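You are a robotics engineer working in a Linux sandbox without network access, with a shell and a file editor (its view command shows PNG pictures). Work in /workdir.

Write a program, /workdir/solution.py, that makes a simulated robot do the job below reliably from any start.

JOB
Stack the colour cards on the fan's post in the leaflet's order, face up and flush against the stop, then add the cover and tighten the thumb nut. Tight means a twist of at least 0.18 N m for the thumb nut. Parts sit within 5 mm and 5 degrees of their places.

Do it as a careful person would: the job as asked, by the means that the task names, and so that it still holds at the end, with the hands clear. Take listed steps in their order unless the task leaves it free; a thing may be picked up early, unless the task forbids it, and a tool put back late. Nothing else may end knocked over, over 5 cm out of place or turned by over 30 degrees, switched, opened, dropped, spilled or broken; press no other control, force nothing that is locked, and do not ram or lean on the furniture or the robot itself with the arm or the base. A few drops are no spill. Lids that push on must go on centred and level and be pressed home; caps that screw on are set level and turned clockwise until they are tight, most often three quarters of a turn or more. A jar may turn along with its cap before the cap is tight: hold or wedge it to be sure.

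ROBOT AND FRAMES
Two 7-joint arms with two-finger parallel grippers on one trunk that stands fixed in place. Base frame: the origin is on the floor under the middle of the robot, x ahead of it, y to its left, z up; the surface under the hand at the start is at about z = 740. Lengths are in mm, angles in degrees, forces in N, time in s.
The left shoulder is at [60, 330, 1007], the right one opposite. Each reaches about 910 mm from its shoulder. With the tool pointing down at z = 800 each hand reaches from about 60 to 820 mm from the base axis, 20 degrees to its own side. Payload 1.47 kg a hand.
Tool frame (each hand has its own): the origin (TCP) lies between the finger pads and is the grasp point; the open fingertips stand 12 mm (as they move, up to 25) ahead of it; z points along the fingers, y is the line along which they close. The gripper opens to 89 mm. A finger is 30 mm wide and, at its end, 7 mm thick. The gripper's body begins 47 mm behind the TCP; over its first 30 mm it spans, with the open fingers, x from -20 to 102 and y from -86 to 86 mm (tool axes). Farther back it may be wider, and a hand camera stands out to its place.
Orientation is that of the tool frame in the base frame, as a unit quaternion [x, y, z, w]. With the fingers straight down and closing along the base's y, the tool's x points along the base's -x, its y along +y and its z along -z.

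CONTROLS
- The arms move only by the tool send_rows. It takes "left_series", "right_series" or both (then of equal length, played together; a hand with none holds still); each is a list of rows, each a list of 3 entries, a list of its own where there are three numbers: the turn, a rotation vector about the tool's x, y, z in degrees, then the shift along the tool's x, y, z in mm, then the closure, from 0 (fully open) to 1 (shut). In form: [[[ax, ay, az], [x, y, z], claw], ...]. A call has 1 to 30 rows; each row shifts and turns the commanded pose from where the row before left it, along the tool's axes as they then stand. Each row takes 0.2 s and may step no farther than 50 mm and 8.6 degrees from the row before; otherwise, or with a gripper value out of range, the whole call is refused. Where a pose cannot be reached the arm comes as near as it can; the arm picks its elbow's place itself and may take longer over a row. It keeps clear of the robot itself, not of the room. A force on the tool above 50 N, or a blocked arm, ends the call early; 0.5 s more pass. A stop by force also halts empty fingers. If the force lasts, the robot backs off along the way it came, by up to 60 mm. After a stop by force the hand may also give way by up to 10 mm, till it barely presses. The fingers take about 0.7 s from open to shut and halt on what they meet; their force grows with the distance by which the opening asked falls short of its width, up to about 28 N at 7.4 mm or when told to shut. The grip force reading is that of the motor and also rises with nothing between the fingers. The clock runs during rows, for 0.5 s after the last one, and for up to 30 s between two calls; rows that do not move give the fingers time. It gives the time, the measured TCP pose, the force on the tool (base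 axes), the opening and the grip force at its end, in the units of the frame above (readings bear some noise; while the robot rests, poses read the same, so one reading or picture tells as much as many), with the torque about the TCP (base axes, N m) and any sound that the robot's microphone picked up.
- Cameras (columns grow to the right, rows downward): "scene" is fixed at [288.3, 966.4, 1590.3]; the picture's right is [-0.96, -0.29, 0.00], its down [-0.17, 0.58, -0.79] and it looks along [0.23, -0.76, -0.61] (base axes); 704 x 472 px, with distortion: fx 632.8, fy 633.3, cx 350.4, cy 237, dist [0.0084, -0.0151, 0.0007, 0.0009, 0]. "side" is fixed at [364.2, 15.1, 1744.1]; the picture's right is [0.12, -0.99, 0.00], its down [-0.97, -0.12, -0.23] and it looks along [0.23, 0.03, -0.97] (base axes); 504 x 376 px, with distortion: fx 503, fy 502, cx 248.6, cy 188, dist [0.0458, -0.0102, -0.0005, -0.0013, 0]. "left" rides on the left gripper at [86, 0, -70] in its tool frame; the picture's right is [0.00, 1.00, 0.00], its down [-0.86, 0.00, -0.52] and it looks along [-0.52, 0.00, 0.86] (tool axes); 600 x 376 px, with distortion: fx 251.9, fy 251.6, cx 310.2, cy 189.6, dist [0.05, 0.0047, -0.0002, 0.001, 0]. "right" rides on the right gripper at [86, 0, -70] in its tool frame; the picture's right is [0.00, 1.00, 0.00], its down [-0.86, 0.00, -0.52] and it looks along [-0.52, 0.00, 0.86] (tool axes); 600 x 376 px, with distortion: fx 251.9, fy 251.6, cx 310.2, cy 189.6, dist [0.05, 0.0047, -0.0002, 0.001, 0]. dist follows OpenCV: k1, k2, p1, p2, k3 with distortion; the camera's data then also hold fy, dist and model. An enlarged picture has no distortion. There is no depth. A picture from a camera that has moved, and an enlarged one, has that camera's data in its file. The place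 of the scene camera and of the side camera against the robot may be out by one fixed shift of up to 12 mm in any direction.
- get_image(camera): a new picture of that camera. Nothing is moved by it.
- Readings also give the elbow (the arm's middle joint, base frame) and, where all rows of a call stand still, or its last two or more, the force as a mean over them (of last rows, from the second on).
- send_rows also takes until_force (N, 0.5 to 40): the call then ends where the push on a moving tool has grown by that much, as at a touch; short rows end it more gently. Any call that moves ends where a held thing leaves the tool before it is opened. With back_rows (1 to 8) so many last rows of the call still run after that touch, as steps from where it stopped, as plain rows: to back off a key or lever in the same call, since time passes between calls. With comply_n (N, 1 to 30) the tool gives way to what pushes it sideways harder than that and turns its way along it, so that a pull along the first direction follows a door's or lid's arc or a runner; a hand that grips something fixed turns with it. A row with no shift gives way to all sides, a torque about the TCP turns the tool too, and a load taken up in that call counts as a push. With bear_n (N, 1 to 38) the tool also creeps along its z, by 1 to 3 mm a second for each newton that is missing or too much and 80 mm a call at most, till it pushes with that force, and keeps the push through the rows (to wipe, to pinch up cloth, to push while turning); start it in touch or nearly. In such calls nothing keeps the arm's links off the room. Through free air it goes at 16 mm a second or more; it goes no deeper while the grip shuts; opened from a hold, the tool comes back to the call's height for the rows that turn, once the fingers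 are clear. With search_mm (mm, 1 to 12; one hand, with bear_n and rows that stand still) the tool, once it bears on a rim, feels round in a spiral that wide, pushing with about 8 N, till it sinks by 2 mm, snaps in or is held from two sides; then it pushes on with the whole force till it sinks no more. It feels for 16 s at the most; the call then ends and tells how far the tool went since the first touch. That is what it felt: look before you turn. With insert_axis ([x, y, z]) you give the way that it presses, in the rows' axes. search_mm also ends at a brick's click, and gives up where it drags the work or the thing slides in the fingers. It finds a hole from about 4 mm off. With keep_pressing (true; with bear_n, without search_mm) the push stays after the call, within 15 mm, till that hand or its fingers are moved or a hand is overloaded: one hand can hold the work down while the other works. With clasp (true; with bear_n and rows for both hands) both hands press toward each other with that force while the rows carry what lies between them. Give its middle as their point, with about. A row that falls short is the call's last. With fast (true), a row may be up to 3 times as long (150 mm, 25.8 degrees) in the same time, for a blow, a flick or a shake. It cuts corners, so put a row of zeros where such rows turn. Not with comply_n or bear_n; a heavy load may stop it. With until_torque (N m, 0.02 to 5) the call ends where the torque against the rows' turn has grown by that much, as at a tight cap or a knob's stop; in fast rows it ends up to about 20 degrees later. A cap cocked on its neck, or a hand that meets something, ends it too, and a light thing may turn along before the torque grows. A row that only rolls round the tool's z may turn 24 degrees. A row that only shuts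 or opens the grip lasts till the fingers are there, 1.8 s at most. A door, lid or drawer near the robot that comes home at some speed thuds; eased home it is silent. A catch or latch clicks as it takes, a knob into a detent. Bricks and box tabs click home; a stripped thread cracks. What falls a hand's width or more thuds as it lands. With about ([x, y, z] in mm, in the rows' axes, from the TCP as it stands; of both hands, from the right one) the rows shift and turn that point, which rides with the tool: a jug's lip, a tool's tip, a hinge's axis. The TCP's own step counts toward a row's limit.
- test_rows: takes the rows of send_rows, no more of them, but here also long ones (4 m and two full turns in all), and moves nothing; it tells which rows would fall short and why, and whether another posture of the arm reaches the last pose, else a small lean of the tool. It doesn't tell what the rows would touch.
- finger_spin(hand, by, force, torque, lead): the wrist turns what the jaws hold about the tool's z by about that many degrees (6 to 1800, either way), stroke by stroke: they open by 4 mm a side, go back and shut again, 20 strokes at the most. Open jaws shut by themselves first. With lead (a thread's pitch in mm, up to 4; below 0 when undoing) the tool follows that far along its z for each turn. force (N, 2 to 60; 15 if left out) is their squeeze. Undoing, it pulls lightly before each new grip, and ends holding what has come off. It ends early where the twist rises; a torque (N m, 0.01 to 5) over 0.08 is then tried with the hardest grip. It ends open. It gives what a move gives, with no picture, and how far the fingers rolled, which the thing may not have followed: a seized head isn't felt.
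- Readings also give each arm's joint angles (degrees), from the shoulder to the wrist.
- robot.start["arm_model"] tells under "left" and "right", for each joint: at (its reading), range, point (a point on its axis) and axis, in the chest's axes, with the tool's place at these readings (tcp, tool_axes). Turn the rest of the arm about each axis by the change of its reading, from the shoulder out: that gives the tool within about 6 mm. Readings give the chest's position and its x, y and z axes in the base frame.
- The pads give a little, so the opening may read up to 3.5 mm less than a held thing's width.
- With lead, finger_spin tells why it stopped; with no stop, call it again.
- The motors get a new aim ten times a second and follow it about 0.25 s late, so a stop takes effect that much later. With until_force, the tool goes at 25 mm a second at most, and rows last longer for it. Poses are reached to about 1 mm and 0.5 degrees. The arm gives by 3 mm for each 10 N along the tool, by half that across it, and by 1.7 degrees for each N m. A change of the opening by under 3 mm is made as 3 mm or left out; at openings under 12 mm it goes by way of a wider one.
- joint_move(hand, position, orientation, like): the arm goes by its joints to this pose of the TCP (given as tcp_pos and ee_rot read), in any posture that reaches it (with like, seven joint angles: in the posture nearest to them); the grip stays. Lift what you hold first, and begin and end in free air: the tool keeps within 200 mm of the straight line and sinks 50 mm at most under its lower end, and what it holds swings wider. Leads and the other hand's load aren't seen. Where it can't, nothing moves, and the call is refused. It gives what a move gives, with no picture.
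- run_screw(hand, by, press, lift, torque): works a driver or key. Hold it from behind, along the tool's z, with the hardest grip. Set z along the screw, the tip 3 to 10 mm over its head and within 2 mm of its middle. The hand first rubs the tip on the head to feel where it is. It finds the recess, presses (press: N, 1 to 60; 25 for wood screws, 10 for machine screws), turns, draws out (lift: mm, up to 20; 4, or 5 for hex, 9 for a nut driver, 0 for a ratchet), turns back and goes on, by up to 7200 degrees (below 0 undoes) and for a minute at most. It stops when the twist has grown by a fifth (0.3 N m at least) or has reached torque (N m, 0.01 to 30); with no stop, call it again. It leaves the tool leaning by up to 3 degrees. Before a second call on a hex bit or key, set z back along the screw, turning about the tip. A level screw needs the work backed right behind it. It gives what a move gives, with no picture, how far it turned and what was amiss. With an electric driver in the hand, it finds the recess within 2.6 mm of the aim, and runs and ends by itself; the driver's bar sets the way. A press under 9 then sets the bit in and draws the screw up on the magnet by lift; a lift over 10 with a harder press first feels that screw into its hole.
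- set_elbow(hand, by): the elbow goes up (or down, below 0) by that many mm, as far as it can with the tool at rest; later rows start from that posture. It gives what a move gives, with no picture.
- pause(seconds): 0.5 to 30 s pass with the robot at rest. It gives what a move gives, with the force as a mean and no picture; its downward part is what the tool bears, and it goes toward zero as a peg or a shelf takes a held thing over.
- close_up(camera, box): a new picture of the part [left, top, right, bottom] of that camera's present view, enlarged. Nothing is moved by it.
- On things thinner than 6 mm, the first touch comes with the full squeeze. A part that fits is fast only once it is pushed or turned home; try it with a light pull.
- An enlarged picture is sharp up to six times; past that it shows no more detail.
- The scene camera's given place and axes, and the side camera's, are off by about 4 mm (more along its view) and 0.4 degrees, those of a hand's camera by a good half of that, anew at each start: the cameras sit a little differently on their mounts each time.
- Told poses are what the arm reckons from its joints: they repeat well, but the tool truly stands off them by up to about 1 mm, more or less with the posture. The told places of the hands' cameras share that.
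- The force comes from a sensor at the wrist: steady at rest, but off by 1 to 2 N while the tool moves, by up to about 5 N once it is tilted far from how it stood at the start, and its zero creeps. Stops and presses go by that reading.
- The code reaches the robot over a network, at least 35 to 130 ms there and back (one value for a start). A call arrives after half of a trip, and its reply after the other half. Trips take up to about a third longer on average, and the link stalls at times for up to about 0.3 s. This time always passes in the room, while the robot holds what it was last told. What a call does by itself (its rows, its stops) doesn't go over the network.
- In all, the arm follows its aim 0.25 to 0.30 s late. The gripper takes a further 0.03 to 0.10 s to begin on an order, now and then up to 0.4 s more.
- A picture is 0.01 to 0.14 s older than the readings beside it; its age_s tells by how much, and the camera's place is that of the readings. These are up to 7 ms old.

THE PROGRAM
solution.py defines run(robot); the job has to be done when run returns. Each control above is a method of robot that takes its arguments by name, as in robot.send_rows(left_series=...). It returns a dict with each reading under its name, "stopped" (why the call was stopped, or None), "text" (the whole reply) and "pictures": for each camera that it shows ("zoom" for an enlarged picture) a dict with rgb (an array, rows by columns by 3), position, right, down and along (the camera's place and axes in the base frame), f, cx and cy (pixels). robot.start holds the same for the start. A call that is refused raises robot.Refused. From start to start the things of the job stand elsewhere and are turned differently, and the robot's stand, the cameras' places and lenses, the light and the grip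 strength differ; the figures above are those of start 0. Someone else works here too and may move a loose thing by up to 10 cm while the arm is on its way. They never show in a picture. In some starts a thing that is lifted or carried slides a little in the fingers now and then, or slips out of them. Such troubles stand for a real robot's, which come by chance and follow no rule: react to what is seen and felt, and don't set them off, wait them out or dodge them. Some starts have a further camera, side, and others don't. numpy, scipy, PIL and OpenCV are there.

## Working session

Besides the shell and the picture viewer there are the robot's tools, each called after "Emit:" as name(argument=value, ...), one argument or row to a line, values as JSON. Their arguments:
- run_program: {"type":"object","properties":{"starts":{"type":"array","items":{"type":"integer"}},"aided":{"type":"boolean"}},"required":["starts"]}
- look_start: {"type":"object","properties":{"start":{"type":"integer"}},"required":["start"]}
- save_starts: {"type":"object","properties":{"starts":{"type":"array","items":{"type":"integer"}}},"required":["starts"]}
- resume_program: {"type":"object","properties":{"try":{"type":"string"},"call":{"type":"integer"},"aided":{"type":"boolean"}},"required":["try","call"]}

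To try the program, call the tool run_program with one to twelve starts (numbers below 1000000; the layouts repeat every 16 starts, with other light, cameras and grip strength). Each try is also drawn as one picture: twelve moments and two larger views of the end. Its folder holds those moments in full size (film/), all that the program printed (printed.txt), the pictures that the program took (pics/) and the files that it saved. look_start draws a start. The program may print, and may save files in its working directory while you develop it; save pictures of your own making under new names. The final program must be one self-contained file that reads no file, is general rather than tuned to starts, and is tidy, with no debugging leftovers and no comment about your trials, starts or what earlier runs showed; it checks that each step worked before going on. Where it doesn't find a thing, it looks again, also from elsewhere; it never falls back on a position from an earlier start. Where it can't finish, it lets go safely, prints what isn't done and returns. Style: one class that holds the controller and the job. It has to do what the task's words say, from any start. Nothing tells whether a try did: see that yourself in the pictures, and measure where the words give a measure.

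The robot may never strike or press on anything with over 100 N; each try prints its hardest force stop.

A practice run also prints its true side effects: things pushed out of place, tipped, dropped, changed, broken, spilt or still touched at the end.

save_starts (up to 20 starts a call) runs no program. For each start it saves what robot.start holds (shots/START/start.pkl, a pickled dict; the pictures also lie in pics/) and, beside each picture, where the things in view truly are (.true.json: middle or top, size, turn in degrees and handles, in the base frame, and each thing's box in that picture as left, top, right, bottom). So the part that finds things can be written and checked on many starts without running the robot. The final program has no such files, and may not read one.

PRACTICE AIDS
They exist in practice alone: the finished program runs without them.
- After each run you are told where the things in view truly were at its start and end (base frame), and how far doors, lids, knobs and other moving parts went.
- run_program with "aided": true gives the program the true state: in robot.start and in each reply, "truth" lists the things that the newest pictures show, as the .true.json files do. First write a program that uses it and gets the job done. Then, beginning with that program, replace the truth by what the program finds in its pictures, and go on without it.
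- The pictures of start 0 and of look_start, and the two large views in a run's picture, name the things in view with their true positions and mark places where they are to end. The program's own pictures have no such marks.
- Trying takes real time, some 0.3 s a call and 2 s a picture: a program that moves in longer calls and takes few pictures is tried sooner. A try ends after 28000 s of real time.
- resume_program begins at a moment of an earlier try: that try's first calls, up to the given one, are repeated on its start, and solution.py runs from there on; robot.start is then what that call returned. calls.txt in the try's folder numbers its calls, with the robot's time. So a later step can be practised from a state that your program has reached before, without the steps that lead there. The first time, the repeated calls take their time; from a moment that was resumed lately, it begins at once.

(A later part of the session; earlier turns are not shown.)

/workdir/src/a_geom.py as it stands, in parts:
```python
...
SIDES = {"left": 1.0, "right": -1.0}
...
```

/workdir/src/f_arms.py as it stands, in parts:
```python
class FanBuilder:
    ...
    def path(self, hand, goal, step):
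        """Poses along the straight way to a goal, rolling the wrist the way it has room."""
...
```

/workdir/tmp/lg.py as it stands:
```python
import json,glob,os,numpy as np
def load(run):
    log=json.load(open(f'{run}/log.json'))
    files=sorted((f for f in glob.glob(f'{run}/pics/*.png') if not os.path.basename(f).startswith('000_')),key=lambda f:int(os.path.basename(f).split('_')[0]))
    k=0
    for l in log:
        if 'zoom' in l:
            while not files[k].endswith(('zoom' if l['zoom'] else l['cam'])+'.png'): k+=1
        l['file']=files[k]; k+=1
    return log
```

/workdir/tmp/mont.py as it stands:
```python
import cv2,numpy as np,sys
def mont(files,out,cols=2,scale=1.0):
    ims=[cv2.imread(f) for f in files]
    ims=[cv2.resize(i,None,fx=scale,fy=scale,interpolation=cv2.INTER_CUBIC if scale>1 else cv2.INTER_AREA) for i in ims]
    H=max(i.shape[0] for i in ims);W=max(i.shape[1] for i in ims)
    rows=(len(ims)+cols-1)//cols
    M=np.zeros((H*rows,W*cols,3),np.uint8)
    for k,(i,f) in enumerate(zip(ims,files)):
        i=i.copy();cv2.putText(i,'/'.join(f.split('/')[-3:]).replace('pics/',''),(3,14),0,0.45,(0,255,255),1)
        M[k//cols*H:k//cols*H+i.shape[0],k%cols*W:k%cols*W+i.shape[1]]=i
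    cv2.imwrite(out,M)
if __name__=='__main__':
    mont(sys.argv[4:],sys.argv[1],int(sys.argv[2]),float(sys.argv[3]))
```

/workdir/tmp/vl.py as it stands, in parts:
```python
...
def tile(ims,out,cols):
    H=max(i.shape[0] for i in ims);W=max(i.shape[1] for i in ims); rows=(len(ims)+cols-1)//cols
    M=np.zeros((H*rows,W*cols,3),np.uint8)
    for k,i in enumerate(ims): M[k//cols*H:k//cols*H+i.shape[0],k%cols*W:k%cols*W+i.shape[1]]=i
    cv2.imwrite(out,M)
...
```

```bash
cd /workdir; cat src/b_shapes.py src/c_vision.py
```

```text
# The things' shapes. Each function takes the camera's place in the thing's own frame and gives
# the edges that show from there, as rows of: point, direction, number of the feature, and the
# depth of a wall under the edge, whose foot may show more clearly than the edge itself.

def line(start, end, feature=0, step=4.0):
    start, end = np.array(start, float), np.array(end, float)
    length = np.linalg.norm(end - start)
    count = max(2, round(length / step))
    points = start + np.outer((np.arange(count) + 0.5) / count, end - start)
    return np.c_[points, np.tile((end - start) / length, (count, 1)), np.tile((feature, 0), (count, 1))]


def arc(radius, z, count, feature=0, start=0.0, end=360.0):
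    angle = np.radians(start + (end - start) * (np.arange(count) + 0.5) / count)
    cos, sin, way = np.cos(angle), np.sin(angle), np.sign(end - start)
    return np.c_[radius * cos, radius * sin, np.full(count, z), -way * sin, way * cos,
                 np.tile((0, feature, 0), (count, 1))]


def polygon(corners, z, feature=0, step=4.0):
    ends = zip(corners, corners[1:] + corners[:1])
    return np.vstack([line((*a, z), (*b, z), feature, step) for a, b in ends])


def facing(edges, eye):
    """Which walls under these edges face the camera; the material lies left of an edge."""
    return np.einsum("ij,ij->i", np.cross(edges[:, 3:6], UP), eye - edges[:, :3]) > 0


def slab(rim, depth, eye):
    return np.c_[rim[:, :7], depth * facing(rim, eye)]


POST_HEIGHT = 46.0
STOP_THICKNESS = 7.0
CARD_RIM = np.vstack([
    line((-136, -20, 2), (0, -20, 2)), line((0, 20, 2), (-136, 20, 2)),
    arc(19.9, 2, 24, 1, -90, 90), line((-140, 16, 2), (-140, -16, 2), 2, 3.0)])
HOLE_RIM = arc(3.45, 2, 24, 3)
PLATE_RIM = polygon([(-144, -28), (24, -28), (24, 28), (-144, 28)], 0)


def card_edges(eye):
    """A card; the origin is the middle of its hole and x points to its round end."""
    return np.vstack([slab(CARD_RIM, 4.0, eye), HOLE_RIM])


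def flanks(radius, low, high, eye, feature, step):
    """The two straight edges of an upright cylinder; none when it is seen from above."""
    away = np.hypot(eye[0], eye[1])
    if away < 0.25 * abs(eye[2] - high) or away < 2 * radius:
        return np.zeros((0, 8))
    angles = np.arctan2(eye[1], eye[0]) + np.array([-1, 1]) * np.arccos(radius / away)
    return np.vstack([line((x, y, low), (x, y, high), feature, step)
                      for x, y in radius * np.c_[np.cos(angles), np.sin(angles)]])


def post_edges(eye):
    """The top of the post; the origin is where it stands on the fan's back."""
    return np.vstack([arc(2.97, POST_HEIGHT - 1.5, 24), flanks(2.97, 38, POST_HEIGHT - 2, eye, 0, 1.0),
                      arc(2.0, POST_HEIGHT, 20, 1)])


def fan_edges(eye):
    post = post_edges(eye)
    post[:, 6] = 1
    return np.vstack([slab(PLATE_RIM, 6.0, eye), post])


NUT_RIMS = arc(12.8, 5.5, 40), arc(12.8, -5.5, 40)
NUT_COLLAR = np.vstack([arc(8.0, -8.5, 32, 2), arc(8.0, -5.5, 32, 2)])
NUT_HOLES = arc(3.6, 5.5, 20, 1), arc(3.6, -8.5, 20, 1)
NUT_PLAN = np.vstack([arc(12.8, 0, 36), arc(3.6, 0, 8)])


def nut_edges(eye):
    """The thumb nut; the origin is the middle of its knurled head, and the collar is below it."""
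    top, bottom = NUT_RIMS
    collar = np.vstack([NUT_COLLAR[facing(NUT_COLLAR, eye)], flanks(8, -8.5, -5.5, eye, 2, 1.0)])
    if eye[2] > -5.5:
        points = collar[:, :3]
        past = points + (eye - points) * (-5.5 - points[:, 2:]) / (eye[2] - points[:, 2:])
        collar = collar[np.hypot(past[:, 0], past[:, 1]) > 13.2]
    parts = [top[facing(top, eye) | (eye[2] > 5.5)], bottom[facing(bottom, eye) | (eye[2] < -5.5)],
             flanks(12.8, -5, 5, eye, 0, 2.0), collar]
    if abs(eye[2]) > 0.3 * np.linalg.norm(eye):
        parts.append(NUT_HOLES[int(eye[2] < 0)])
    return np.vstack(parts)


# The leaflet is an A3 sheet that leans back on the table; its steps fill a grid of five columns.
SHEET_LEAN = 60.0
STEP_LEFT, STEP_WIDTH, STEP_TOPS = -200.0, 80.4, (267.5, 181.5)
SHEET_RIM = np.vstack([
    polygon([(-210, 0), (210, 0), (210, 297), (-210, 297)], 0, 0, 8.0),
    polygon([(47.6, 20.2), (194, 20.2), (194, 69.4), (47.6, 69.4)], 0, 1)])


def sheet_edges(eye):
    return SHEET_RIM


# Finding shapes in pictures.

def contrast(change, colour):
    """A colour change relative to the colour, counting hue above brightness to discount shadows."""
    relative = change / (colour + 20.0)
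    return relative - 0.6 * relative.mean(-1, keepdims=True)


def trace(picture, edges, pose, reach):
    """Seeks the picture's edge within reach (mm) across each edge of a shape."""
    kept, walls = np.arange(len(edges)), np.flatnonzero(edges[:, 7])
    edges = np.vstack([edges, edges[walls] - np.outer(edges[walls, 7], np.eye(8)[2])])
    points = apply(pose, edges[:, :3])
    pixels = project(picture, points)
    along = project(picture, apply(pose, edges[:, :3] + 0.2 * edges[:, 3:6])) - pixels
    along /= np.linalg.norm(along, axis=1, keepdims=True) + 1e-9
    across = along[:, ::-1] * [1, -1]
    scale = picture["f"] / np.maximum((points - picture["position"]) @ picture["along"], 1.0)
    unit = max(0.5, np.median(scale) / 12)
    half = max(3, round(min(reach * np.median(scale) / unit, 40)))
    offsets = np.arange(-half - 4, half + 5) * unit
    lines = pixels[:, None] + offsets[:, None] * across[:, None]
    profile = sum(sample(picture, lines + 2 * unit * k * along[:, None]) for k in (-1, 0, 1)) / 3
    change = profile[:, 4:] - profile[:, :-4]
    strength = np.linalg.norm(contrast(change, (profile[:, 4:] + profile[:, :-4]) / 2), axis=-1)
    size = np.linalg.norm(change, axis=-1)
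    peak = (size[:, 2:-2] >= size[:, 1:-3]) & (size[:, 2:-2] >= size[:, 3:-1])
    nearness = np.exp(-(np.arange(-half, half + 1) / half) ** 2)
    merit = peak * np.minimum(strength[:, 2:-2], 0.35) * nearness
    best = merit.argmax(1) + 2
    row = np.arange(len(edges))
    before, at, after = (size[row, best + k] for k in (-1, 0, 1))
    fine = np.clip(0.5 * (after - before) / np.maximum(2 * at - before - after, 1e-6), -1, 1)
    found = pixels + ((best + fine - half - 2) * unit)[:, None] * across
    weight = np.clip(strength[row, best] / 0.04 - 0.5, 0, 1) * peak[row, best - 2]
    feet = np.arange(len(kept), len(edges))
    kept[walls] = np.where(merit[feet].max(1) > merit[walls].max(1), feet, walls)
    seen = kept[in_view(picture, pixels[kept], 4)]
    noise = np.hypot(0.5, 0.2 * scale)
    return {"points": edges[seen, :3], "feature": edges[seen, 6], "found": found[seen],
            "across": across[seen] / noise[seen, None], "weight": weight[seen],
            "slack": (reach * scale / noise)[seen]}


def misfit(pictures, traces, pose):
    return np.concatenate([
        np.einsum("ij,ij->i", project(p, apply(pose, t["points"])) - t["found"], t["across"])
        for p, t in zip(pictures, traces)])


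def fit(pictures, shape, guess, spread, reaches, change=np.zeros(6)):
    """Lays a shape on the pictures' edges. spread is the guess's doubt along and about its axes.

    Gives the pose, the share of each feature that lies on an edge and the share in view."""
    spread = np.array(spread, float)

    def moved(by):
        return guess @ frame(by[:3], by[3:])

    for reach in reaches:
        pose = moved(change)
        shapes = [shape(apply(inverse(pose), p["position"])) for p in pictures]
        traces = [trace(p, edges, pose, reach) for p, edges in zip(pictures, shapes)]
        weight, slack, feature = (np.concatenate([t[key] for t in traces])
                                  for key in ("weight", "slack", "feature"))
        error = misfit(pictures, traces, pose)
        slopes = np.stack([(misfit(pictures, traces, moved(change + step)) - error) / 0.01
                           for step in np.eye(6) * 0.01], 1)
        step = np.zeros(6)
        for share in (0.6, 0.4, 0.25, 0.15, 0.15):
            trust = weight / (1 + ((error + slopes @ step) / np.maximum(share * slack, 1)) ** 2) ** 2
            normal = 0.2 * (slopes.T * trust)
            step = np.linalg.solve(normal @ slopes + np.diag(spread ** -2.0),
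                                   -normal @ error - change / spread ** 2)
        change = change + step
    hit = weight * (np.abs(error + slopes @ step) < 1.5)
    support = np.array([hit[feature == k].sum() / max(4, (feature == k).sum()) for k in range(4)])
    share = len(hit) / sum(map(len, shapes))
    score = hit.sum() / max(len(hit), 1) * share ** 0.3 - 0.004 * np.sum((change / spread) ** 2)
    return {"pose": moved(change), "support": support, "in view": share, "score": score}


def best_fit(pictures, shape, guess, spread, tries=12, reaches=(4, 2.5, 1.5, 1)):
    """The best of several fits begun at scattered poses."""
    scatter = np.random.default_rng(0).normal(size=(tries, 6)) * spread * 0.7
    scatter[0] = 0
    return max((fit(pictures, shape, guess, spread, reaches, start) for start in scatter),
               key=lambda result: result["score"])


def plan_view(picture, plane, xs, ys):
    """The picture as it lies on a plane, and where on it the camera sees."""
    pixels = project(picture, apply(plane, grid(xs, ys)))
    return sample(picture, pixels), in_view(picture, pixels)


def edge_field(colours, seen):
    """Edge directions as complex numbers of twice the angle, of length 1 at a clear edge."""
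    colours = cv2.GaussianBlur(colours, (0, 0), 0.6)
    dx, dy = (contrast(cv2.Sobel(colours, cv2.CV_32F, *order) / 4, colours)
              for order in ((1, 0), (0, 1)))
    field = ((dx + 1j * dy) ** 2).sum(-1)
    inner = cv2.erode(seen.astype(np.uint8), np.ones((5, 5), np.uint8))
    return inner * field / (np.abs(field) + 0.06 ** 2)


def match(picture, plane, xs, ys, rim, angles, count):
    """The poses on a plane at which a flat shape best lies on edges, as (score, pose)."""
    field = edge_field(*plan_view(picture, plane, xs, ys))
    parts = [cv2.GaussianBlur(part.astype(np.float32), (0, 0), 0.8)
             for part in (field.real, field.imag)]
    step = xs[1] - xs[0]
    middle = (rim[:, :3].max(0) + rim[:, :3].min(0)) / 2
    half = int(np.linalg.norm(rim[:, :3] - middle, axis=1).max() / step) + 2
    scores = []
    for angle in angles:
        turned = frame(turn=UP * angle)
        cells = np.round(apply(turned, rim[:, :3] - middle)[:, :2] / step).astype(int) + half
        twice = -(apply(turned, rim[:, 3:6]) @ [1, 1j, 0]) ** 2 / len(rim)
        score = 0
        for part, values in zip(parts, (twice.real, twice.imag)):
            kernel = np.zeros((2 * half + 1, 2 * half + 1), np.float32)
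            np.add.at(kernel, (cells[:, 1], cells[:, 0]), values)
            score = score + cv2.filter2D(part, -1, kernel, borderType=cv2.BORDER_CONSTANT)
        scores.append(score)
    best, which = np.max(scores, 0), np.argmax(scores, 0)
    found = []
    for _ in range(count):
        row, column = np.unravel_index(best.argmax(), best.shape)
        pose = frame((xs[column], ys[row], 0), UP * angles[which[row, column]])
        found.append((best[row, column], plane @ pose @ frame(-middle)))
        cv2.circle(best, (int(column), int(row)), int(24 / step), -1.0, -1)
    return found
```

```bash
cd /workdir; cat src/d_colour.py; cat dev/debug.py dev/fault.py dev/resume.py tmp/go.py tmp/ed.py; sed -n 285,296p src/g_job.py
```

```text
# Colours, and the leaflet.

def colours_at(picture, pose, points):
    """The colours at points of a thing, or None where the picture doesn't show them all."""
    pixels = project(picture, apply(pose, points))
    return sample(picture, pixels).reshape(-1, 3) if in_view(picture, pixels).all() else None


def shade(colours, whites):
    """A colour against a white in the same light: two hue terms and a lesser one for lightness."""
    bright = whites[whites.sum(1) >= np.percentile(whites.sum(1), 70)]
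    ratio = np.median(colours, 0) / np.median(bright, 0)
    red, green, blue = ratio / ratio.sum()
    return np.array([(red - green) / 1.41, (red + green - 2 * blue) / 2.45, 0.25 * ratio.mean()])


def card_shade(picture, pose):
    """A card's colour, taken beside its white label."""
    along = np.arange(-128, -100, 2.0)
    colours = colours_at(picture, pose, grid(along, [-16, -14.5, 14.5, 16], 2))
    whites = colours_at(picture, pose, grid(along, np.arange(-7, 8, 1.0), 2))
    return None if colours is None or whites is None else shade(colours, whites)


def step_shade(picture, sheet, step):
    """The colour of the card that a step of the leaflet adds; steps count from 0."""
    corner = sheet @ frame((STEP_LEFT + STEP_WIDTH * (step % 5), STEP_TOPS[step // 5], 0))
    card = corner @ frame((26, -36.5, 0), UP * -12.5)
    colours = colours_at(picture, card, grid(np.arange(0, 22.0), [-1.5, 0, 1.5]))
    whites = colours_at(picture, corner, grid(np.arange(20, 46, 2.0), np.arange(-24, -14, 2.0)))
    return None if colours is None or whites is None else shade(colours, whites)


def find_sheet(picture, near):
    """Seeks the leaflet behind a point on the table."""
    xs, ys = np.arange(-480, 480, 4.0), np.arange(-20, 320, 4.0)
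    found = [match(picture, frame(near + [ahead, 0, 0], UP * (yaw - 90)) @ frame(turn=(SHEET_LEAN, 0, 0)),
                   xs, ys, SHEET_RIM, [0], 1)[0]
             for ahead in range(60, 420, 18) for yaw in range(-24, 25, 6)]
    found.sort(key=lambda pair: -pair[0])
    return max((best_fit([picture], sheet_edges, guess, (8, 8, 12, 2, 3, 1), 6, (10, 6, 3, 2))
                for _, guess in found[:4]), key=lambda result: result["score"])


def pair_up(wanted, offered):
    """For each wanted colour the offered one, and how much worse the next best pairing is."""
    cost = ((np.array(wanted)[:, None] - np.array(offered)[None]) ** 2).sum(-1)
    rows, columns = linear_sum_assignment(cost)
    rivals = []
    for row, column in zip(rows, columns):
        barred = cost.copy()
        barred[row, column] = 9.0
        rivals.append(barred[linear_sum_assignment(barred)].sum())
    return columns, min(rivals) - cost[rows, columns].sum()


def brass_spots(picture, plane, xs, ys, count):
    """Places on a plane where something the size of the nut is yellower than all around it."""
    colours, seen = plan_view(picture, plane, xs, ys)
    yellow = np.log((colours[..., 1] + 12) / (colours[..., 2] + 12))
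    step = xs[1] - xs[0]
    middle = cv2.GaussianBlur(yellow, (0, 0), 4.5 / step)
    around = [np.roll(middle, np.round(27 / step * point[:2]).astype(int), (0, 1))
              for point in arc(1, 0, 12)]
    score = (middle - np.sort(around, 0)[-3]) * seen
    found = []
    for _ in range(count):
        row, column = np.unravel_index(score.argmax(), score.shape)
        found.append((score[row, column], apply(plane, (xs[column], ys[row], 0))))
        cv2.circle(score, (int(column), int(row)), int(24 / step), -1.0, -1)
    return found


def settle_nut(pictures, guess):
    """Fits the nut to all the pictures together, then scores it in each and gives the last."""
    pose = best_fit(pictures, nut_edges, guess, (3, 3, 3, 8, 8, 0.1), 4, (3, 2, 1))["pose"]
    results = [fit([picture], nut_edges, pose, (1, 1, 1, 4, 4, 0.1), (1.5, 1, 0.6))
               for picture in pictures]
    return {**results[-1], **{key: np.mean([result[key] for result in results], 0)
                              for key in ("score", "support", "in view")}}


def fit_nut(pictures, guess, doubt):
    """The nut near a guess, whichever way it lies. Only its collar tells that it is upside down."""
    turns = [(0, 0), (180, 0), *itertools.product((30, 60, 90, 120, 150), range(0, 360, 30))]
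    starts = [frame(guess[:3, 3], UP * yaw) @ frame(turn=(lean, 0, 0)) for lean, yaw in turns]
    poses = [guess]
    for picture in pictures:
        rough = [best_fit([picture], nut_edges, start, (doubt, doubt, doubt, 12, 12, 0.1),
                          10 if abs(start[2, 2]) > 0.99 else 4, (5, 3, 2, 1.2)) for start in starts]
        rough.sort(key=lambda result: -result["score"])
        poses += [result["pose"] for result in rough[:4]]
    for shifts in ((0,), (-3, 0, 3)):
        results = [settle_nut(pictures, pose @ frame(UP * shift, (flip, 0, 0)))
                   for pose in poses for shift in shifts for flip in (0, 180)]
        results.sort(key=lambda result: -(
            result["score"] + 0.12 * result["support"][2] + 0.03 * result["pose"][2, 2]))
        poses = [result["pose"] for result in results[:2]]
    return results[0]


def table_around(place, half=330.0):
    """The columns and rows of a plan view round a place."""
    return tuple(np.arange(middle - half, middle + half, 2.0) for middle in place[:2])


def is_card(result):
    sides, round_end, _, hole = result["support"]
    return (result["score"] > 0.75 and result["in view"] > 0.6
            and sides > 0.7 and round_end > 0.6 and hole > 0.35)


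def middle_of(card):
    return card @ frame((-60, 0, 0))


def fit_card(picture, guess, doubt, slant=3.0):
    """A card near a guess, taken as level unless a slant fits clearly better."""
    flat = best_fit([picture], card_edges, level(guess), (doubt, doubt, doubt, 0.3, 0.3, 2), 8)
    if not slant or flat["score"] > 0.9 and min(flat["support"]) > 0.5:
        return flat
    free = best_fit([picture], card_edges, guess, (doubt, doubt, doubt, slant, slant, 3),
                    int(4 * slant), (6, 4, 2.5, 1.5, 1))
    return free if free["score"] > flat["score"] + 0.04 else flat


def distinct_cards(picture, results):
    """The poses of the fits that are cards, the best first and one for each line of sight."""
    poses = []
    for result in sorted(filter(is_card, results), key=lambda result: -result["score"]):
        way = middle_of(result["pose"])[:3, 3] - picture["position"]
        way /= np.linalg.norm(way)
        if all(np.linalg.norm(np.cross(way, middle_of(pose)[:3, 3] - picture["position"])) > 20
               for pose in poses):
            poses.append(result["pose"])
    return poses


def cards_in(picture, place, height, slant=3.0, half=330.0):
    """The poses of the cards that lie about level at a height."""
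    rim = np.vstack([CARD_RIM, HOLE_RIM[::2]])
    area = frame(UP * height), *table_around(place, half)
    guesses = match(picture, *area, rim, np.arange(0, 360, 4), 12)
    return distinct_cards(picture, [fit_card(picture, guess, 6, slant) for _, guess in guesses])


def stray_cards_in(picture, place, fan):
    """The poses of cards that may lie on something or lean on the fan, sought by their round ends."""
    head = np.vstack([CARD_RIM[CARD_RIM[:, 0] > -44], HOLE_RIM[::2]])
    areas = [(frame(UP * (fan[2, 3] + z)), *table_around(place, 260), 10) for z in (-8, 14, 36, 58)]
    areas += [(fan @ frame((-60, 32 * side, 9), (-roll * side, 0, 0)), np.arange(-220, 220, 2.0),
               np.arange(-50, 50, 2.0), 3) for side in (1, -1) for roll in (38, 58)]
    results = []
    for *area, count in areas:
        for _, guess in match(picture, *area, head, np.arange(0, 360, 8), count):
            rough = max((best_fit([picture], card_edges, guess @ frame(turn=(0, pitch, 0)),
                                  (4, 4, 8, 12, 6, 5), 3, (7, 4, 2.5, 1.5))
                         for pitch in range(-36, 37, 12)), key=lambda result: result["score"])
            if rough["score"] > 0.5:
                results.append(fit_card(picture, rough["pose"], 6, 6))
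    return distinct_cards(picture, [result for result in results if result["score"] > 0.8])


def fans_in(picture, place, height):
    """Fits of the fan's back at the places where it may lie."""
    plates = match(picture, frame(UP * height), *table_around(place), PLATE_RIM, np.arange(0, 180, 4), 5)
    other_end = frame((-120, 0, 0), UP * 180)
    return [best_fit([picture], fan_edges, plate @ end, (4, 4, 6, 0.3, 0.3, 2), 8)
            for _, plate in plates for end in (np.eye(4), other_end)]


def nuts_in(picture, place, height):
    """Places at which the nut may lie, the likeliest first."""
    area = frame(UP * height), *table_around(place, 260)
    rings = [pose[:3, 3] for _, pose in match(picture, *area, NUT_PLAN, [0], 4)]
    spots = [spot for _, spot in brass_spots(picture, *area, 4)]
    places = []
    for spot in itertools.chain(*zip(rings, spots)):
        if all(np.linalg.norm(spot - other) > 15 for other in places):
            places.append(spot)
    return places



# ---- practice only ----
import builtins, json, functools, traceback, time as _time, pickle
np.set_printoptions(precision=2, suppress=True, linewidth=200)
_out = open('out.txt', 'w'); _depth = [0]; _log = []; _truth = {}; _B = [None]
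def _p(*a): builtins.print(' ' * _depth[0] + ' '.join(map(str, a)), file=_out, flush=True)
def _s(v):
    if isinstance(v, np.ndarray) and v.shape == (4, 4): return '<%.1f %.1f %.1f h%.1f t%.1f>' % (*v[:3, 3], heading(v), tilt(v))
        if 'score' in v: return 'fit%s s%.2f %s v%.2f' % (_s(v['pose']), v['score'], v['support'], v['in view'])
        if 'rgb' in v: return 'pic'
        if 'pose' in v: return 'card' + _s(v['pose'])
    if isinstance(v, (list, tuple)): return '[' + ' '.join(_s(x) for x in v[:12]) + ']'
    if isinstance(v, (float, np.floating)): return '%.3g' % v if abs(v) < 100 else '%.1f' % v
    return str(v)
def _wrap(name, enter=False):
    f = getattr(FanBuilder, name)
    @functools.wraps(f)
    def g(self, *a, **k):
        if enter: _p('%s %s t=%.0f' % (name, _s(a), self.state['time']))
        _depth[0] += 1
        try: r = f(self, *a, **k)
        finally: _depth[0] -= 1
        _p('%s%s -> %s' % (name, '' if enter else _s(a), _s(r)) + _extra(self, name, a))
        if name in ('prepare', 'add_card', 'square_stack', 'stack_cards', 'fetch_nut'):
            pickle.dump({k: v for k, v in self.__dict__.items() if k not in ('robot', 'state')}, open('state_%s_%d.pkl' % (name, self.stacked), 'wb'))
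            _p('@@ %s calls=%d' % (name, _calls[0]))
        return r
    setattr(FanBuilder, name, g)
def _tr(n):
    for k, t in _truth.items():
        if n in k and 'shirt' not in k: return ' TRUE %s %s y%s t%s' % (n, t.get('centre'), t.get('yaw'), t.get('tilt'))
    return ''
_NAMES = ['blue', 'teal', 'green', 'yellow', 'orange', 'red', 'pink', 'grey', 'cover']
def _extra(b, name, a):
    if name in ('find_fan', 'measure_fan', 'sight_post'): return ' fan' + _s(b.fan) + _tr('back')
    if name == 'calibrate': return ' mount ' + str(b.mount[a[0]])
    if name == 'find_cards': return ' ' + ' '.join('(%.0f,%.0f)' % tuple(c['pose'][:2, 3]) for c in b.cards)
    if name in ('sight_card', 'find_card', 'spot_card', 'lies_on_stack'): return _tr(_NAMES[min(b.stacked, 8)])
    if name in ('find_nut', 'measure_nut', 'centre_on_nut', 'start_nut', 'lay_nut'): return ' nut' + _s(b.nut) + ' gap %.1f' % b.nut_gap() + _tr('nut')
    return ''
for _n in ('prepare', 'add_card', 'square_stack', 'stack_cards', 'fetch_nut', 'tighten_nut', 'thread', 'calibrate', 'find_fan', 'find_card', 'find_nut', 'start_nut', 'lay_nut', 'find_cards'): _wrap(_n, True)
for _n in ('sight_post', 'measure_fan', 'feel', 'spot_card', 'sight_card', 'choose_grip', 'take_card', 'card_in_hand', 'pinch', 'stack_has_grown', 'lies_on_stack', 'spot_nut', 'take_nut', 'nut_grip', 'measure_nut', 'nut_in_hand', 'centre_on_nut', 'resists'): _wrap(_n)
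def _wrapf(name):
    f = globals()[name]
    def g(*a, **k):
        _depth[0] += 1
        try: r = f(*a, **k)
        finally: _depth[0] -= 1
        if _depth[0] < 50: _p('.%s -> %s' % (name, _s(r)))
        return r
    globals()[name] = g
def _quiet(name):
    f = globals()[name]
    def g(*a, **k):
        _depth[0] += 100
        try: return f(*a, **k)
        finally: _depth[0] -= 100
    globals()[name] = g
for _n in ('cards_in', 'stray_cards_in', 'fans_in', 'find_sheet', 'fit_nut', 'fit_card'): _quiet(_n)
for _n in ('cards_in', 'stray_cards_in', 'find_sheet', 'pair_up', 'fit_nut', 'fit_card', 'best_fit'): _wrapf(_n)
_note = FanBuilder.note
def _note2(self, hand, reply):
    aim = self.aim[hand]; r = _note(self, hand, reply)
    if not r: _p('! %.1f %s at %s aim %s op %s F %s %s %s J %s' % (reply['time'], hand, _s(self.pose(hand)), _s(aim), reply[hand + '_opening'], reply[hand + '_contact_force'], (reply['stopped'] or '')[:110], [v for k, v in reply.items() if 'reach' in k], reply[hand + '_joint angles'] if not reply['stopped'] else ''))
    return r
FanBuilder.note = _note2
_look = FanBuilder.look
def _look2(self, camera, place=None, radius=0.0):
    pic = _look(self, camera, place, radius)
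    h = camera if camera in SIDES else 'right'
    _log.append(dict(tag=traceback.extract_stack()[-2].name, cam=camera, zoom=place is not None, time=self.state['time'], tcp=list(self.state[h + '_tcp_pos']), q=list(self.state[h + '_ee_rot']), op=self.state[h + '_opening'], truth=_last[0].get('truth', []), mount=self.mount[h].tolist(), stacked=self.stacked, call=_calls[0]))
    json.dump(_log, open('log.json', 'w'))
    if _depth[0] < 50: _p('#%d %s%s' % (len(_log) - 1, camera, ' zoom' if place is not None else ''))
    return pic
FanBuilder.look = _look2
_elb = open('elbows.txt', 'w'); _calls = [0]; _last = [None]
class _Spy:
    def __init__(s, r): s.r = r; s.start = r.start; s.Refused = r.Refused
    def __getattr__(s, n):
        f = getattr(s.r, n)
        def g(**k):
            _calls[0] += 1
            r = f(**k); _last[0] = r
            for t in r.get('truth', []): _truth[t['name']] = t
            if 'left_elbow' in r: _elb.write(json.dumps([_calls[0], n, r['time'], r['left_elbow'], r['right_elbow'], r['left_joint angles'], r['right_joint angles']], default=list) + '\n'); _elb.flush()
            if n == 'finger_spin': _p('spin', r['time'], r['stopped'], r.get('fingers rolled'), r.get('strokes'), r[k['hand'] + '_tcp_pos'], r[k['hand'] + '_contact_force'])
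            return r
        return g
def run(robot):
    try:
        b = FanBuilder(_Spy(robot)); b.work(); _p('END t=%.0f calls=%d cpu=%.0f' % (b.state['time'], _calls[0], _time.process_time()))
    except Exception:
        _p(traceback.format_exc()); raise


# ---- practice only: drops things on purpose to exercise the recovery ----
_rng = [None]; _done = set()
P_CARD, P_NUT = 0.3, 0.8
_play = FanBuilder.play
def _play2(self, hand, poses, **options):
    if _rng[0] is None: _rng[0] = np.random.default_rng(int(abs(sum(self.start['left_tcp_pos']) * 100 + self.start['pictures']['left']['rgb'].sum())) % 100000)
    rng = _rng[0]
    names = [f.name for f in traceback.extract_stack()]
    if 'travel' in names and ('thread' in names or 'start_nut' in names) and 'find_fan' not in names and len(poses) > 1 and self.stacked not in _done \
            and np.linalg.norm(poses[-1][:2, 3] - self.aim[hand][:2, 3]) > 30 and (self.holds(hand, 40) or self.holds(hand, 26)):
        _done.add(self.stacked)
        if rng.random() < (P_CARD if self.stacked < 9 else P_NUT):
            k = int(rng.integers(1, len(poses) + 1)); rows = []
            wide = float(1 - (self.opening(hand) + 8) / FULL_OPENING)
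            for i, pose in enumerate(poses[:k]):
                change = inverse(self.aim[hand]) @ pose
                rows.append([turn_of(change).tolist(), change[:3, 3].tolist(), wide if i >= k - 2 else self.claw[hand]]); self.aim[hand] = pose
            self.note(hand, self.robot.send_rows(**{hand + '_series': rows[:30]}))
            _play(self, hand, [self.aim[hand]] * 3)
            self.robot.get_image(camera='scene')
            _p('** DROP %d at %d/%d %s' % (self.stacked, k, len(poses), _s(self.pose(hand))) + _tr((_NAMES + ['nut'])[self.stacked]))
            return False
    return _play(self, hand, poses, **options)
FanBuilder.play = _play2


# ---- practice only: carries on from a saved state ----
def run(robot):
    spy = _Spy(robot); b = FanBuilder(spy)
    saved = pickle.load(open(STATE, 'rb'))
    for k, v in saved.items():
        if k not in ('aim', 'readings', 'claw', 'parked'): setattr(b, k, v)
    b.blocks = 0; b.parked = set()
    for h in SIDES: b.claw[h] = max(0.0, 1 - b.opening(h) / FULL_OPENING)
    try:
        GO(b); b.clear_away(); _p('END t=%.0f calls=%d cpu=%.0f' % (b.state['time'], _calls[0], _time.process_time()))
    except Exception:
        _p(traceback.format_exc()); print(traceback.format_exc()[-600:])
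STATE = '/workdir/runs/014_start14/state_add_card_6.pkl'
def GO(b):
    b.stacked = 7; card = b.cards[7]
    card['pose'] = frame((633, 53, 837), UP * 91); b.parked = {'right'} if b.pose('left')[2, 3] < 900 else {'left'}
    b.find_card(card); b.add_card(card); b.stacked += 1; b.add_card(b.cards[8]); b.stacked += 1; b.square_stack()
A,B,C,D,F,G=['/workdir/src/'+n for n in ('a_geom.py','b_shapes.py','c_vision.py','d_colour.py','f_arms.py','g_job.py')]
def sub(p, old, new, cnt=1):
    s=open(p).read()
    assert s.count(old)>=1, (p, old[:60])
    open(p,'w').write(s.replace(old,new,cnt))
def between(p, start, end, new):
    s=open(p).read(); a=s.index(start); b=s.index(end,a)
    open(p,'w').write(s[:a]+new+s[b:])
    def beside_post(self, hand, held):
        """Where to hold a card's hole, off the post, so that the camera sees the post past it."""
        camera = apply(inverse(self.start_pose[hand]), self.start["pictures"][hand]["position"])
        eye = apply(inverse(held), camera)
        back = 28 + (28 - eye[0]) * 24 / eye[2]
        return (-back, 0) if apply(held, (back, 0, -24))[0] < camera[0] else (0, 32)

    def thread(self, hand, held):
        """Puts a held card's hole over the post and lowers it; False if the card is lost."""
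        def holding_at(height, shift):
            return self.fan @ frame((*shift, height + 2), UP * STOP_GAP) @ inverse(held)
```

```bash
cd /workdir; ls runs | tail -30; cat tmp/vl.py
```

```text
013_start15
013_start2
013_start3
013_start4
013_start5
013_start6
013_start7
013_start9
014_start1
014_start11
014_start12
014_start13
014_start14
014_start2
014_start8
014_start9
015_start11
016_start9
017_start14
018_start14
019_start32
019_start35
019_start36
019_start37
019_start38
019_start39
019_start42
019_start43
019_start46
019_start47
import sys,glob,json,pickle,time; sys.path.insert(0,'/workdir/tmp')
import numpy as np, cv2
from lg import load
from mont import mont
np.set_printoptions(precision=2,suppress=True,linewidth=170)
for f in sorted(glob.glob('/workdir/src/[a-e]*.py')): exec(compile(open(f).read(),f,'exec'))
def lp(f):
    d=json.load(open(f[:-4]+'.json')); d={k:(np.array(v,float) if isinstance(v,list) else v) for k,v in d.items()}
    d['rgb']=cv2.imread(f)[...,::-1].copy(); d['file']=f; return d
def tpose(t):
    return frame(t['centre'],UP*(t['yaw']+180))@frame((60,0,0))
def T(l,n):
    r=[t for t in l['truth'] if n in t['name'] and 'shirt' not in t['name']]
    return r[0] if r else None
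def draw(pic,items,scale=1):
    im=cv2.resize(pic['rgb'][...,::-1],None,fx=scale,fy=scale,interpolation=cv2.INTER_CUBIC)
    for shape,pose,col in items:
        e=shape(apply(inverse(pose),pic['position']))
        for u,v in (project(pic,apply(pose,e[:,:3]))+0.5)*scale-0.5:
            if 0<=u<im.shape[1]-1 and 0<=v<im.shape[0]-1: cv2.circle(im,(int(round(u)),int(round(v))),1,col,-1)
    return im
def tile(ims,out,cols):
    H=max(i.shape[0] for i in ims);W=max(i.shape[1] for i in ims); rows=(len(ims)+cols-1)//cols
    M=np.zeros((H*rows,W*cols,3),np.uint8)
    for k,i in enumerate(ims): M[k//cols*H:k//cols*H+i.shape[0],k%cols*W:k%cols*W+i.shape[1]]=i
    cv2.imwrite(out,M)
RUNS=sorted(glob.glob('/workdir/runs/011_*'))
NAMES=['blue','teal','green','yellow','orange','red','pink','grey','cover']
def tcp_of(l):
    P=np.eye(4); P[:3,:3]=Rotation.from_quat(l['q']).as_matrix(); P[:3,3]=l['tcp']; return P
def true_mounts(L):
    res={'left':[],'right':[]}
    for l in L:
        if l['tag']=='hover':
            P=np.array(l['tcp']); name=min(NAMES,key=lambda n: 1e9 if T(l,n) is None else np.linalg.norm(np.array(T(l,n)['centre'])[:2]-P[:2]))
            G=tpose(T(l,name)); r=best_fit([lp(l['file'])],card_edges,G,(4,4,5,.3,.3,1))
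            if r['score']>0.7: res[l['cam']].append(tcp_of(l)[:3,:3].T@(r['pose'][:3,3]-G[:3,3]))
    return {h:np.median(v,0) for h,v in res.items()}
def lpc(l,M):
    p=lp(l['file']); p['position']=p['position']-tcp_of(l)[:3,:3]@M[l['cam']]; return p
def lpl(l):
    "picture as the program saw it"
    p=lp(l['file'])
    if l['cam'] in SIDES:
        P=tcp_of(l); p['position']=p['position']+P[:3,:3]@np.array(l['mount'])
        p['fingers']=np.zeros(p['rgb'].shape[:2],np.uint8)
        for pts in finger_points(l['op']):
            cv2.fillConvexPoly(p['fingers'],cv2.convexHull(np.round(project(p,apply(P,pts))).astype(np.int32)),1)
    return p
def outline(im,p,scale):
    if 'fingers' in p:
        cs,_=cv2.findContours(p['fingers'],cv2.RETR_LIST,cv2.CHAIN_APPROX_SIMPLE)
        cv2.polylines(im,[(c*scale).astype(np.int32) for c in cs],True,(0,0,255),1)
    return im
```

```bash
cd /workdir; for s in 35 36 42 47; do echo == $s; ls runs/019_start$s | tr '\n' ' '; grep -n "DROP" runs/019_start$s/out.txt; done; cat tmp/lg.py tmp/mont.py
```

```text
== 35
calls.txt elbows.txt film film.png log.json out.txt pics printed.txt solution.py state_add_card_0.pkl state_add_card_1.pkl state_add_card_2.pkl state_add_card_3.pkl state_add_card_4.pkl state_add_card_5.pkl state_prepare_0.pkl 76:   ** DROP 0 at 2/5 <515.6 -117.6 853.7 h90.6 t179.8> TRUE blue [506.0, -199.0, 763.0] y-92.0 t0
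145:   ** DROP 2 at 1/6 <628.9 -163.7 855.0 h90.2 t179.2> TRUE green [646.0, -203.0, 763.0] y-91.0 t0
264:   ** DROP 6 at 7/7 <533.7 1.9 853.6 h91.8 t179.9> TRUE pink [499.0, 55.0, 770.0] y-88.0 t56
== 36
calls.txt elbows.txt film film.png log.json out.txt pics printed.txt solution.py state_add_card_0.pkl state_add_card_1.pkl state_add_card_2.pkl state_add_card_3.pkl state_add_card_4.pkl state_add_card_5.pkl state_add_card_6.pkl state_prepare_0.pkl 106:   ** DROP 1 at 2/7 <661.7 181.5 852.5 h90.2 t179.8> TRUE teal [675.0, 245.0, 763.0] y-89.0 t0
275:   ** DROP 7 at 6/6 <629.7 1.3 851.9 h91.1 t179.6> TRUE grey [591.0, -67.0, 774.0] y-88.0 t61
== 42
calls.txt elbows.txt film film.png log.json out.txt pics printed.txt solution.py state_add_card_0.pkl state_add_card_1.pkl state_add_card_2.pkl state_prepare_0.pkl 76:   ** DROP 0 at 1/6 <508.7 -263.5 852.9 h90.3 t180.0> TRUE blue [507.0, -293.0, 763.0] y-90.0 t0
171:   ** DROP 3 at 7/7 <530.5 -98.1 852.2 h91.5 t179.9> TRUE yellow [499.0, -45.0, 766.0] y-89.0 t40
== 47
calls.txt elbows.txt film film.png log.json out.txt pics printed.txt solution.py state_add_card_0.pkl state_add_card_1.pkl state_add_card_2.pkl state_add_card_3.pkl state_add_card_4.pkl state_add_card_5.pkl state_add_card_6.pkl state_add_card_7.pkl state_prepare_0.pkl 76:   ** DROP 0 at 1/6 <607.5 -114.4 853.3 h89.8 t179.8> TRUE blue [607.0, -139.0, 763.0] y-92.0 t0
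295:   ** DROP 8 at 3/3 <630.2 58.3 852.6 h90.9 t172.1> TRUE cover [690.0, 59.0, 759.0] y-90.0 t15
import json,glob,os,numpy as np
def load(run):
    log=json.load(open(f'{run}/log.json'))
    files=sorted((f for f in glob.glob(f'{run}/pics/*.png') if not os.path.basename(f).startswith('000_')),key=lambda f:int(os.path.basename(f).split('_')[0]))
    k=0
    for l in log:
        if 'zoom' in l:
            while not files[k].endswith(('zoom' if l['zoom'] else l['cam'])+'.png'): k+=1
        l['file']=files[k]; k+=1
    return log
import cv2,numpy as np,sys
def mont(files,out,cols=2,scale=1.0):
    ims=[cv2.imread(f) for f in files]
    ims=[cv2.resize(i,None,fx=scale,fy=scale,interpolation=cv2.INTER_CUBIC if scale>1 else cv2.INTER_AREA) for i in ims]
    H=max(i.shape[0] for i in ims);W=max(i.shape[1] for i in ims)
    rows=(len(ims)+cols-1)//cols
    M=np.zeros((H*rows,W*cols,3),np.uint8)
    for k,(i,f) in enumerate(zip(ims,files)):
        i=i.copy();cv2.putText(i,'/'.join(f.split('/')[-3:]).replace('pics/',''),(3,14),0,0.45,(0,255,255),1)
        M[k//cols*H:k//cols*H+i.shape[0],k%cols*W:k%cols*W+i.shape[1]]=i
    cv2.imwrite(out,M)
if __name__=='__main__':
    mont(sys.argv[4:],sys.argv[1],int(sys.argv[2]),float(sys.argv[3]))
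```

```bash
cd /workdir; cat > tmp/four.py <<'E'
import sys; sys.path.insert(0,'/workdir/tmp')
from vl import *
ims=[]
for s,call in ((35,263),(36,291),(42,173),(47,293)):
    L=load(f'/workdir/runs/019_start{s}')
    ls=[l for l in L if l['call']>call and l['cam'] in SIDES and not l['zoom']]
    for l in ls[:2]:
        ims.append(cv2.imread(l['file']))
tile(ims,'/workdir/tmp/four.png',2)
E
python3 tmp/four.py
```

```text
(no output)
```

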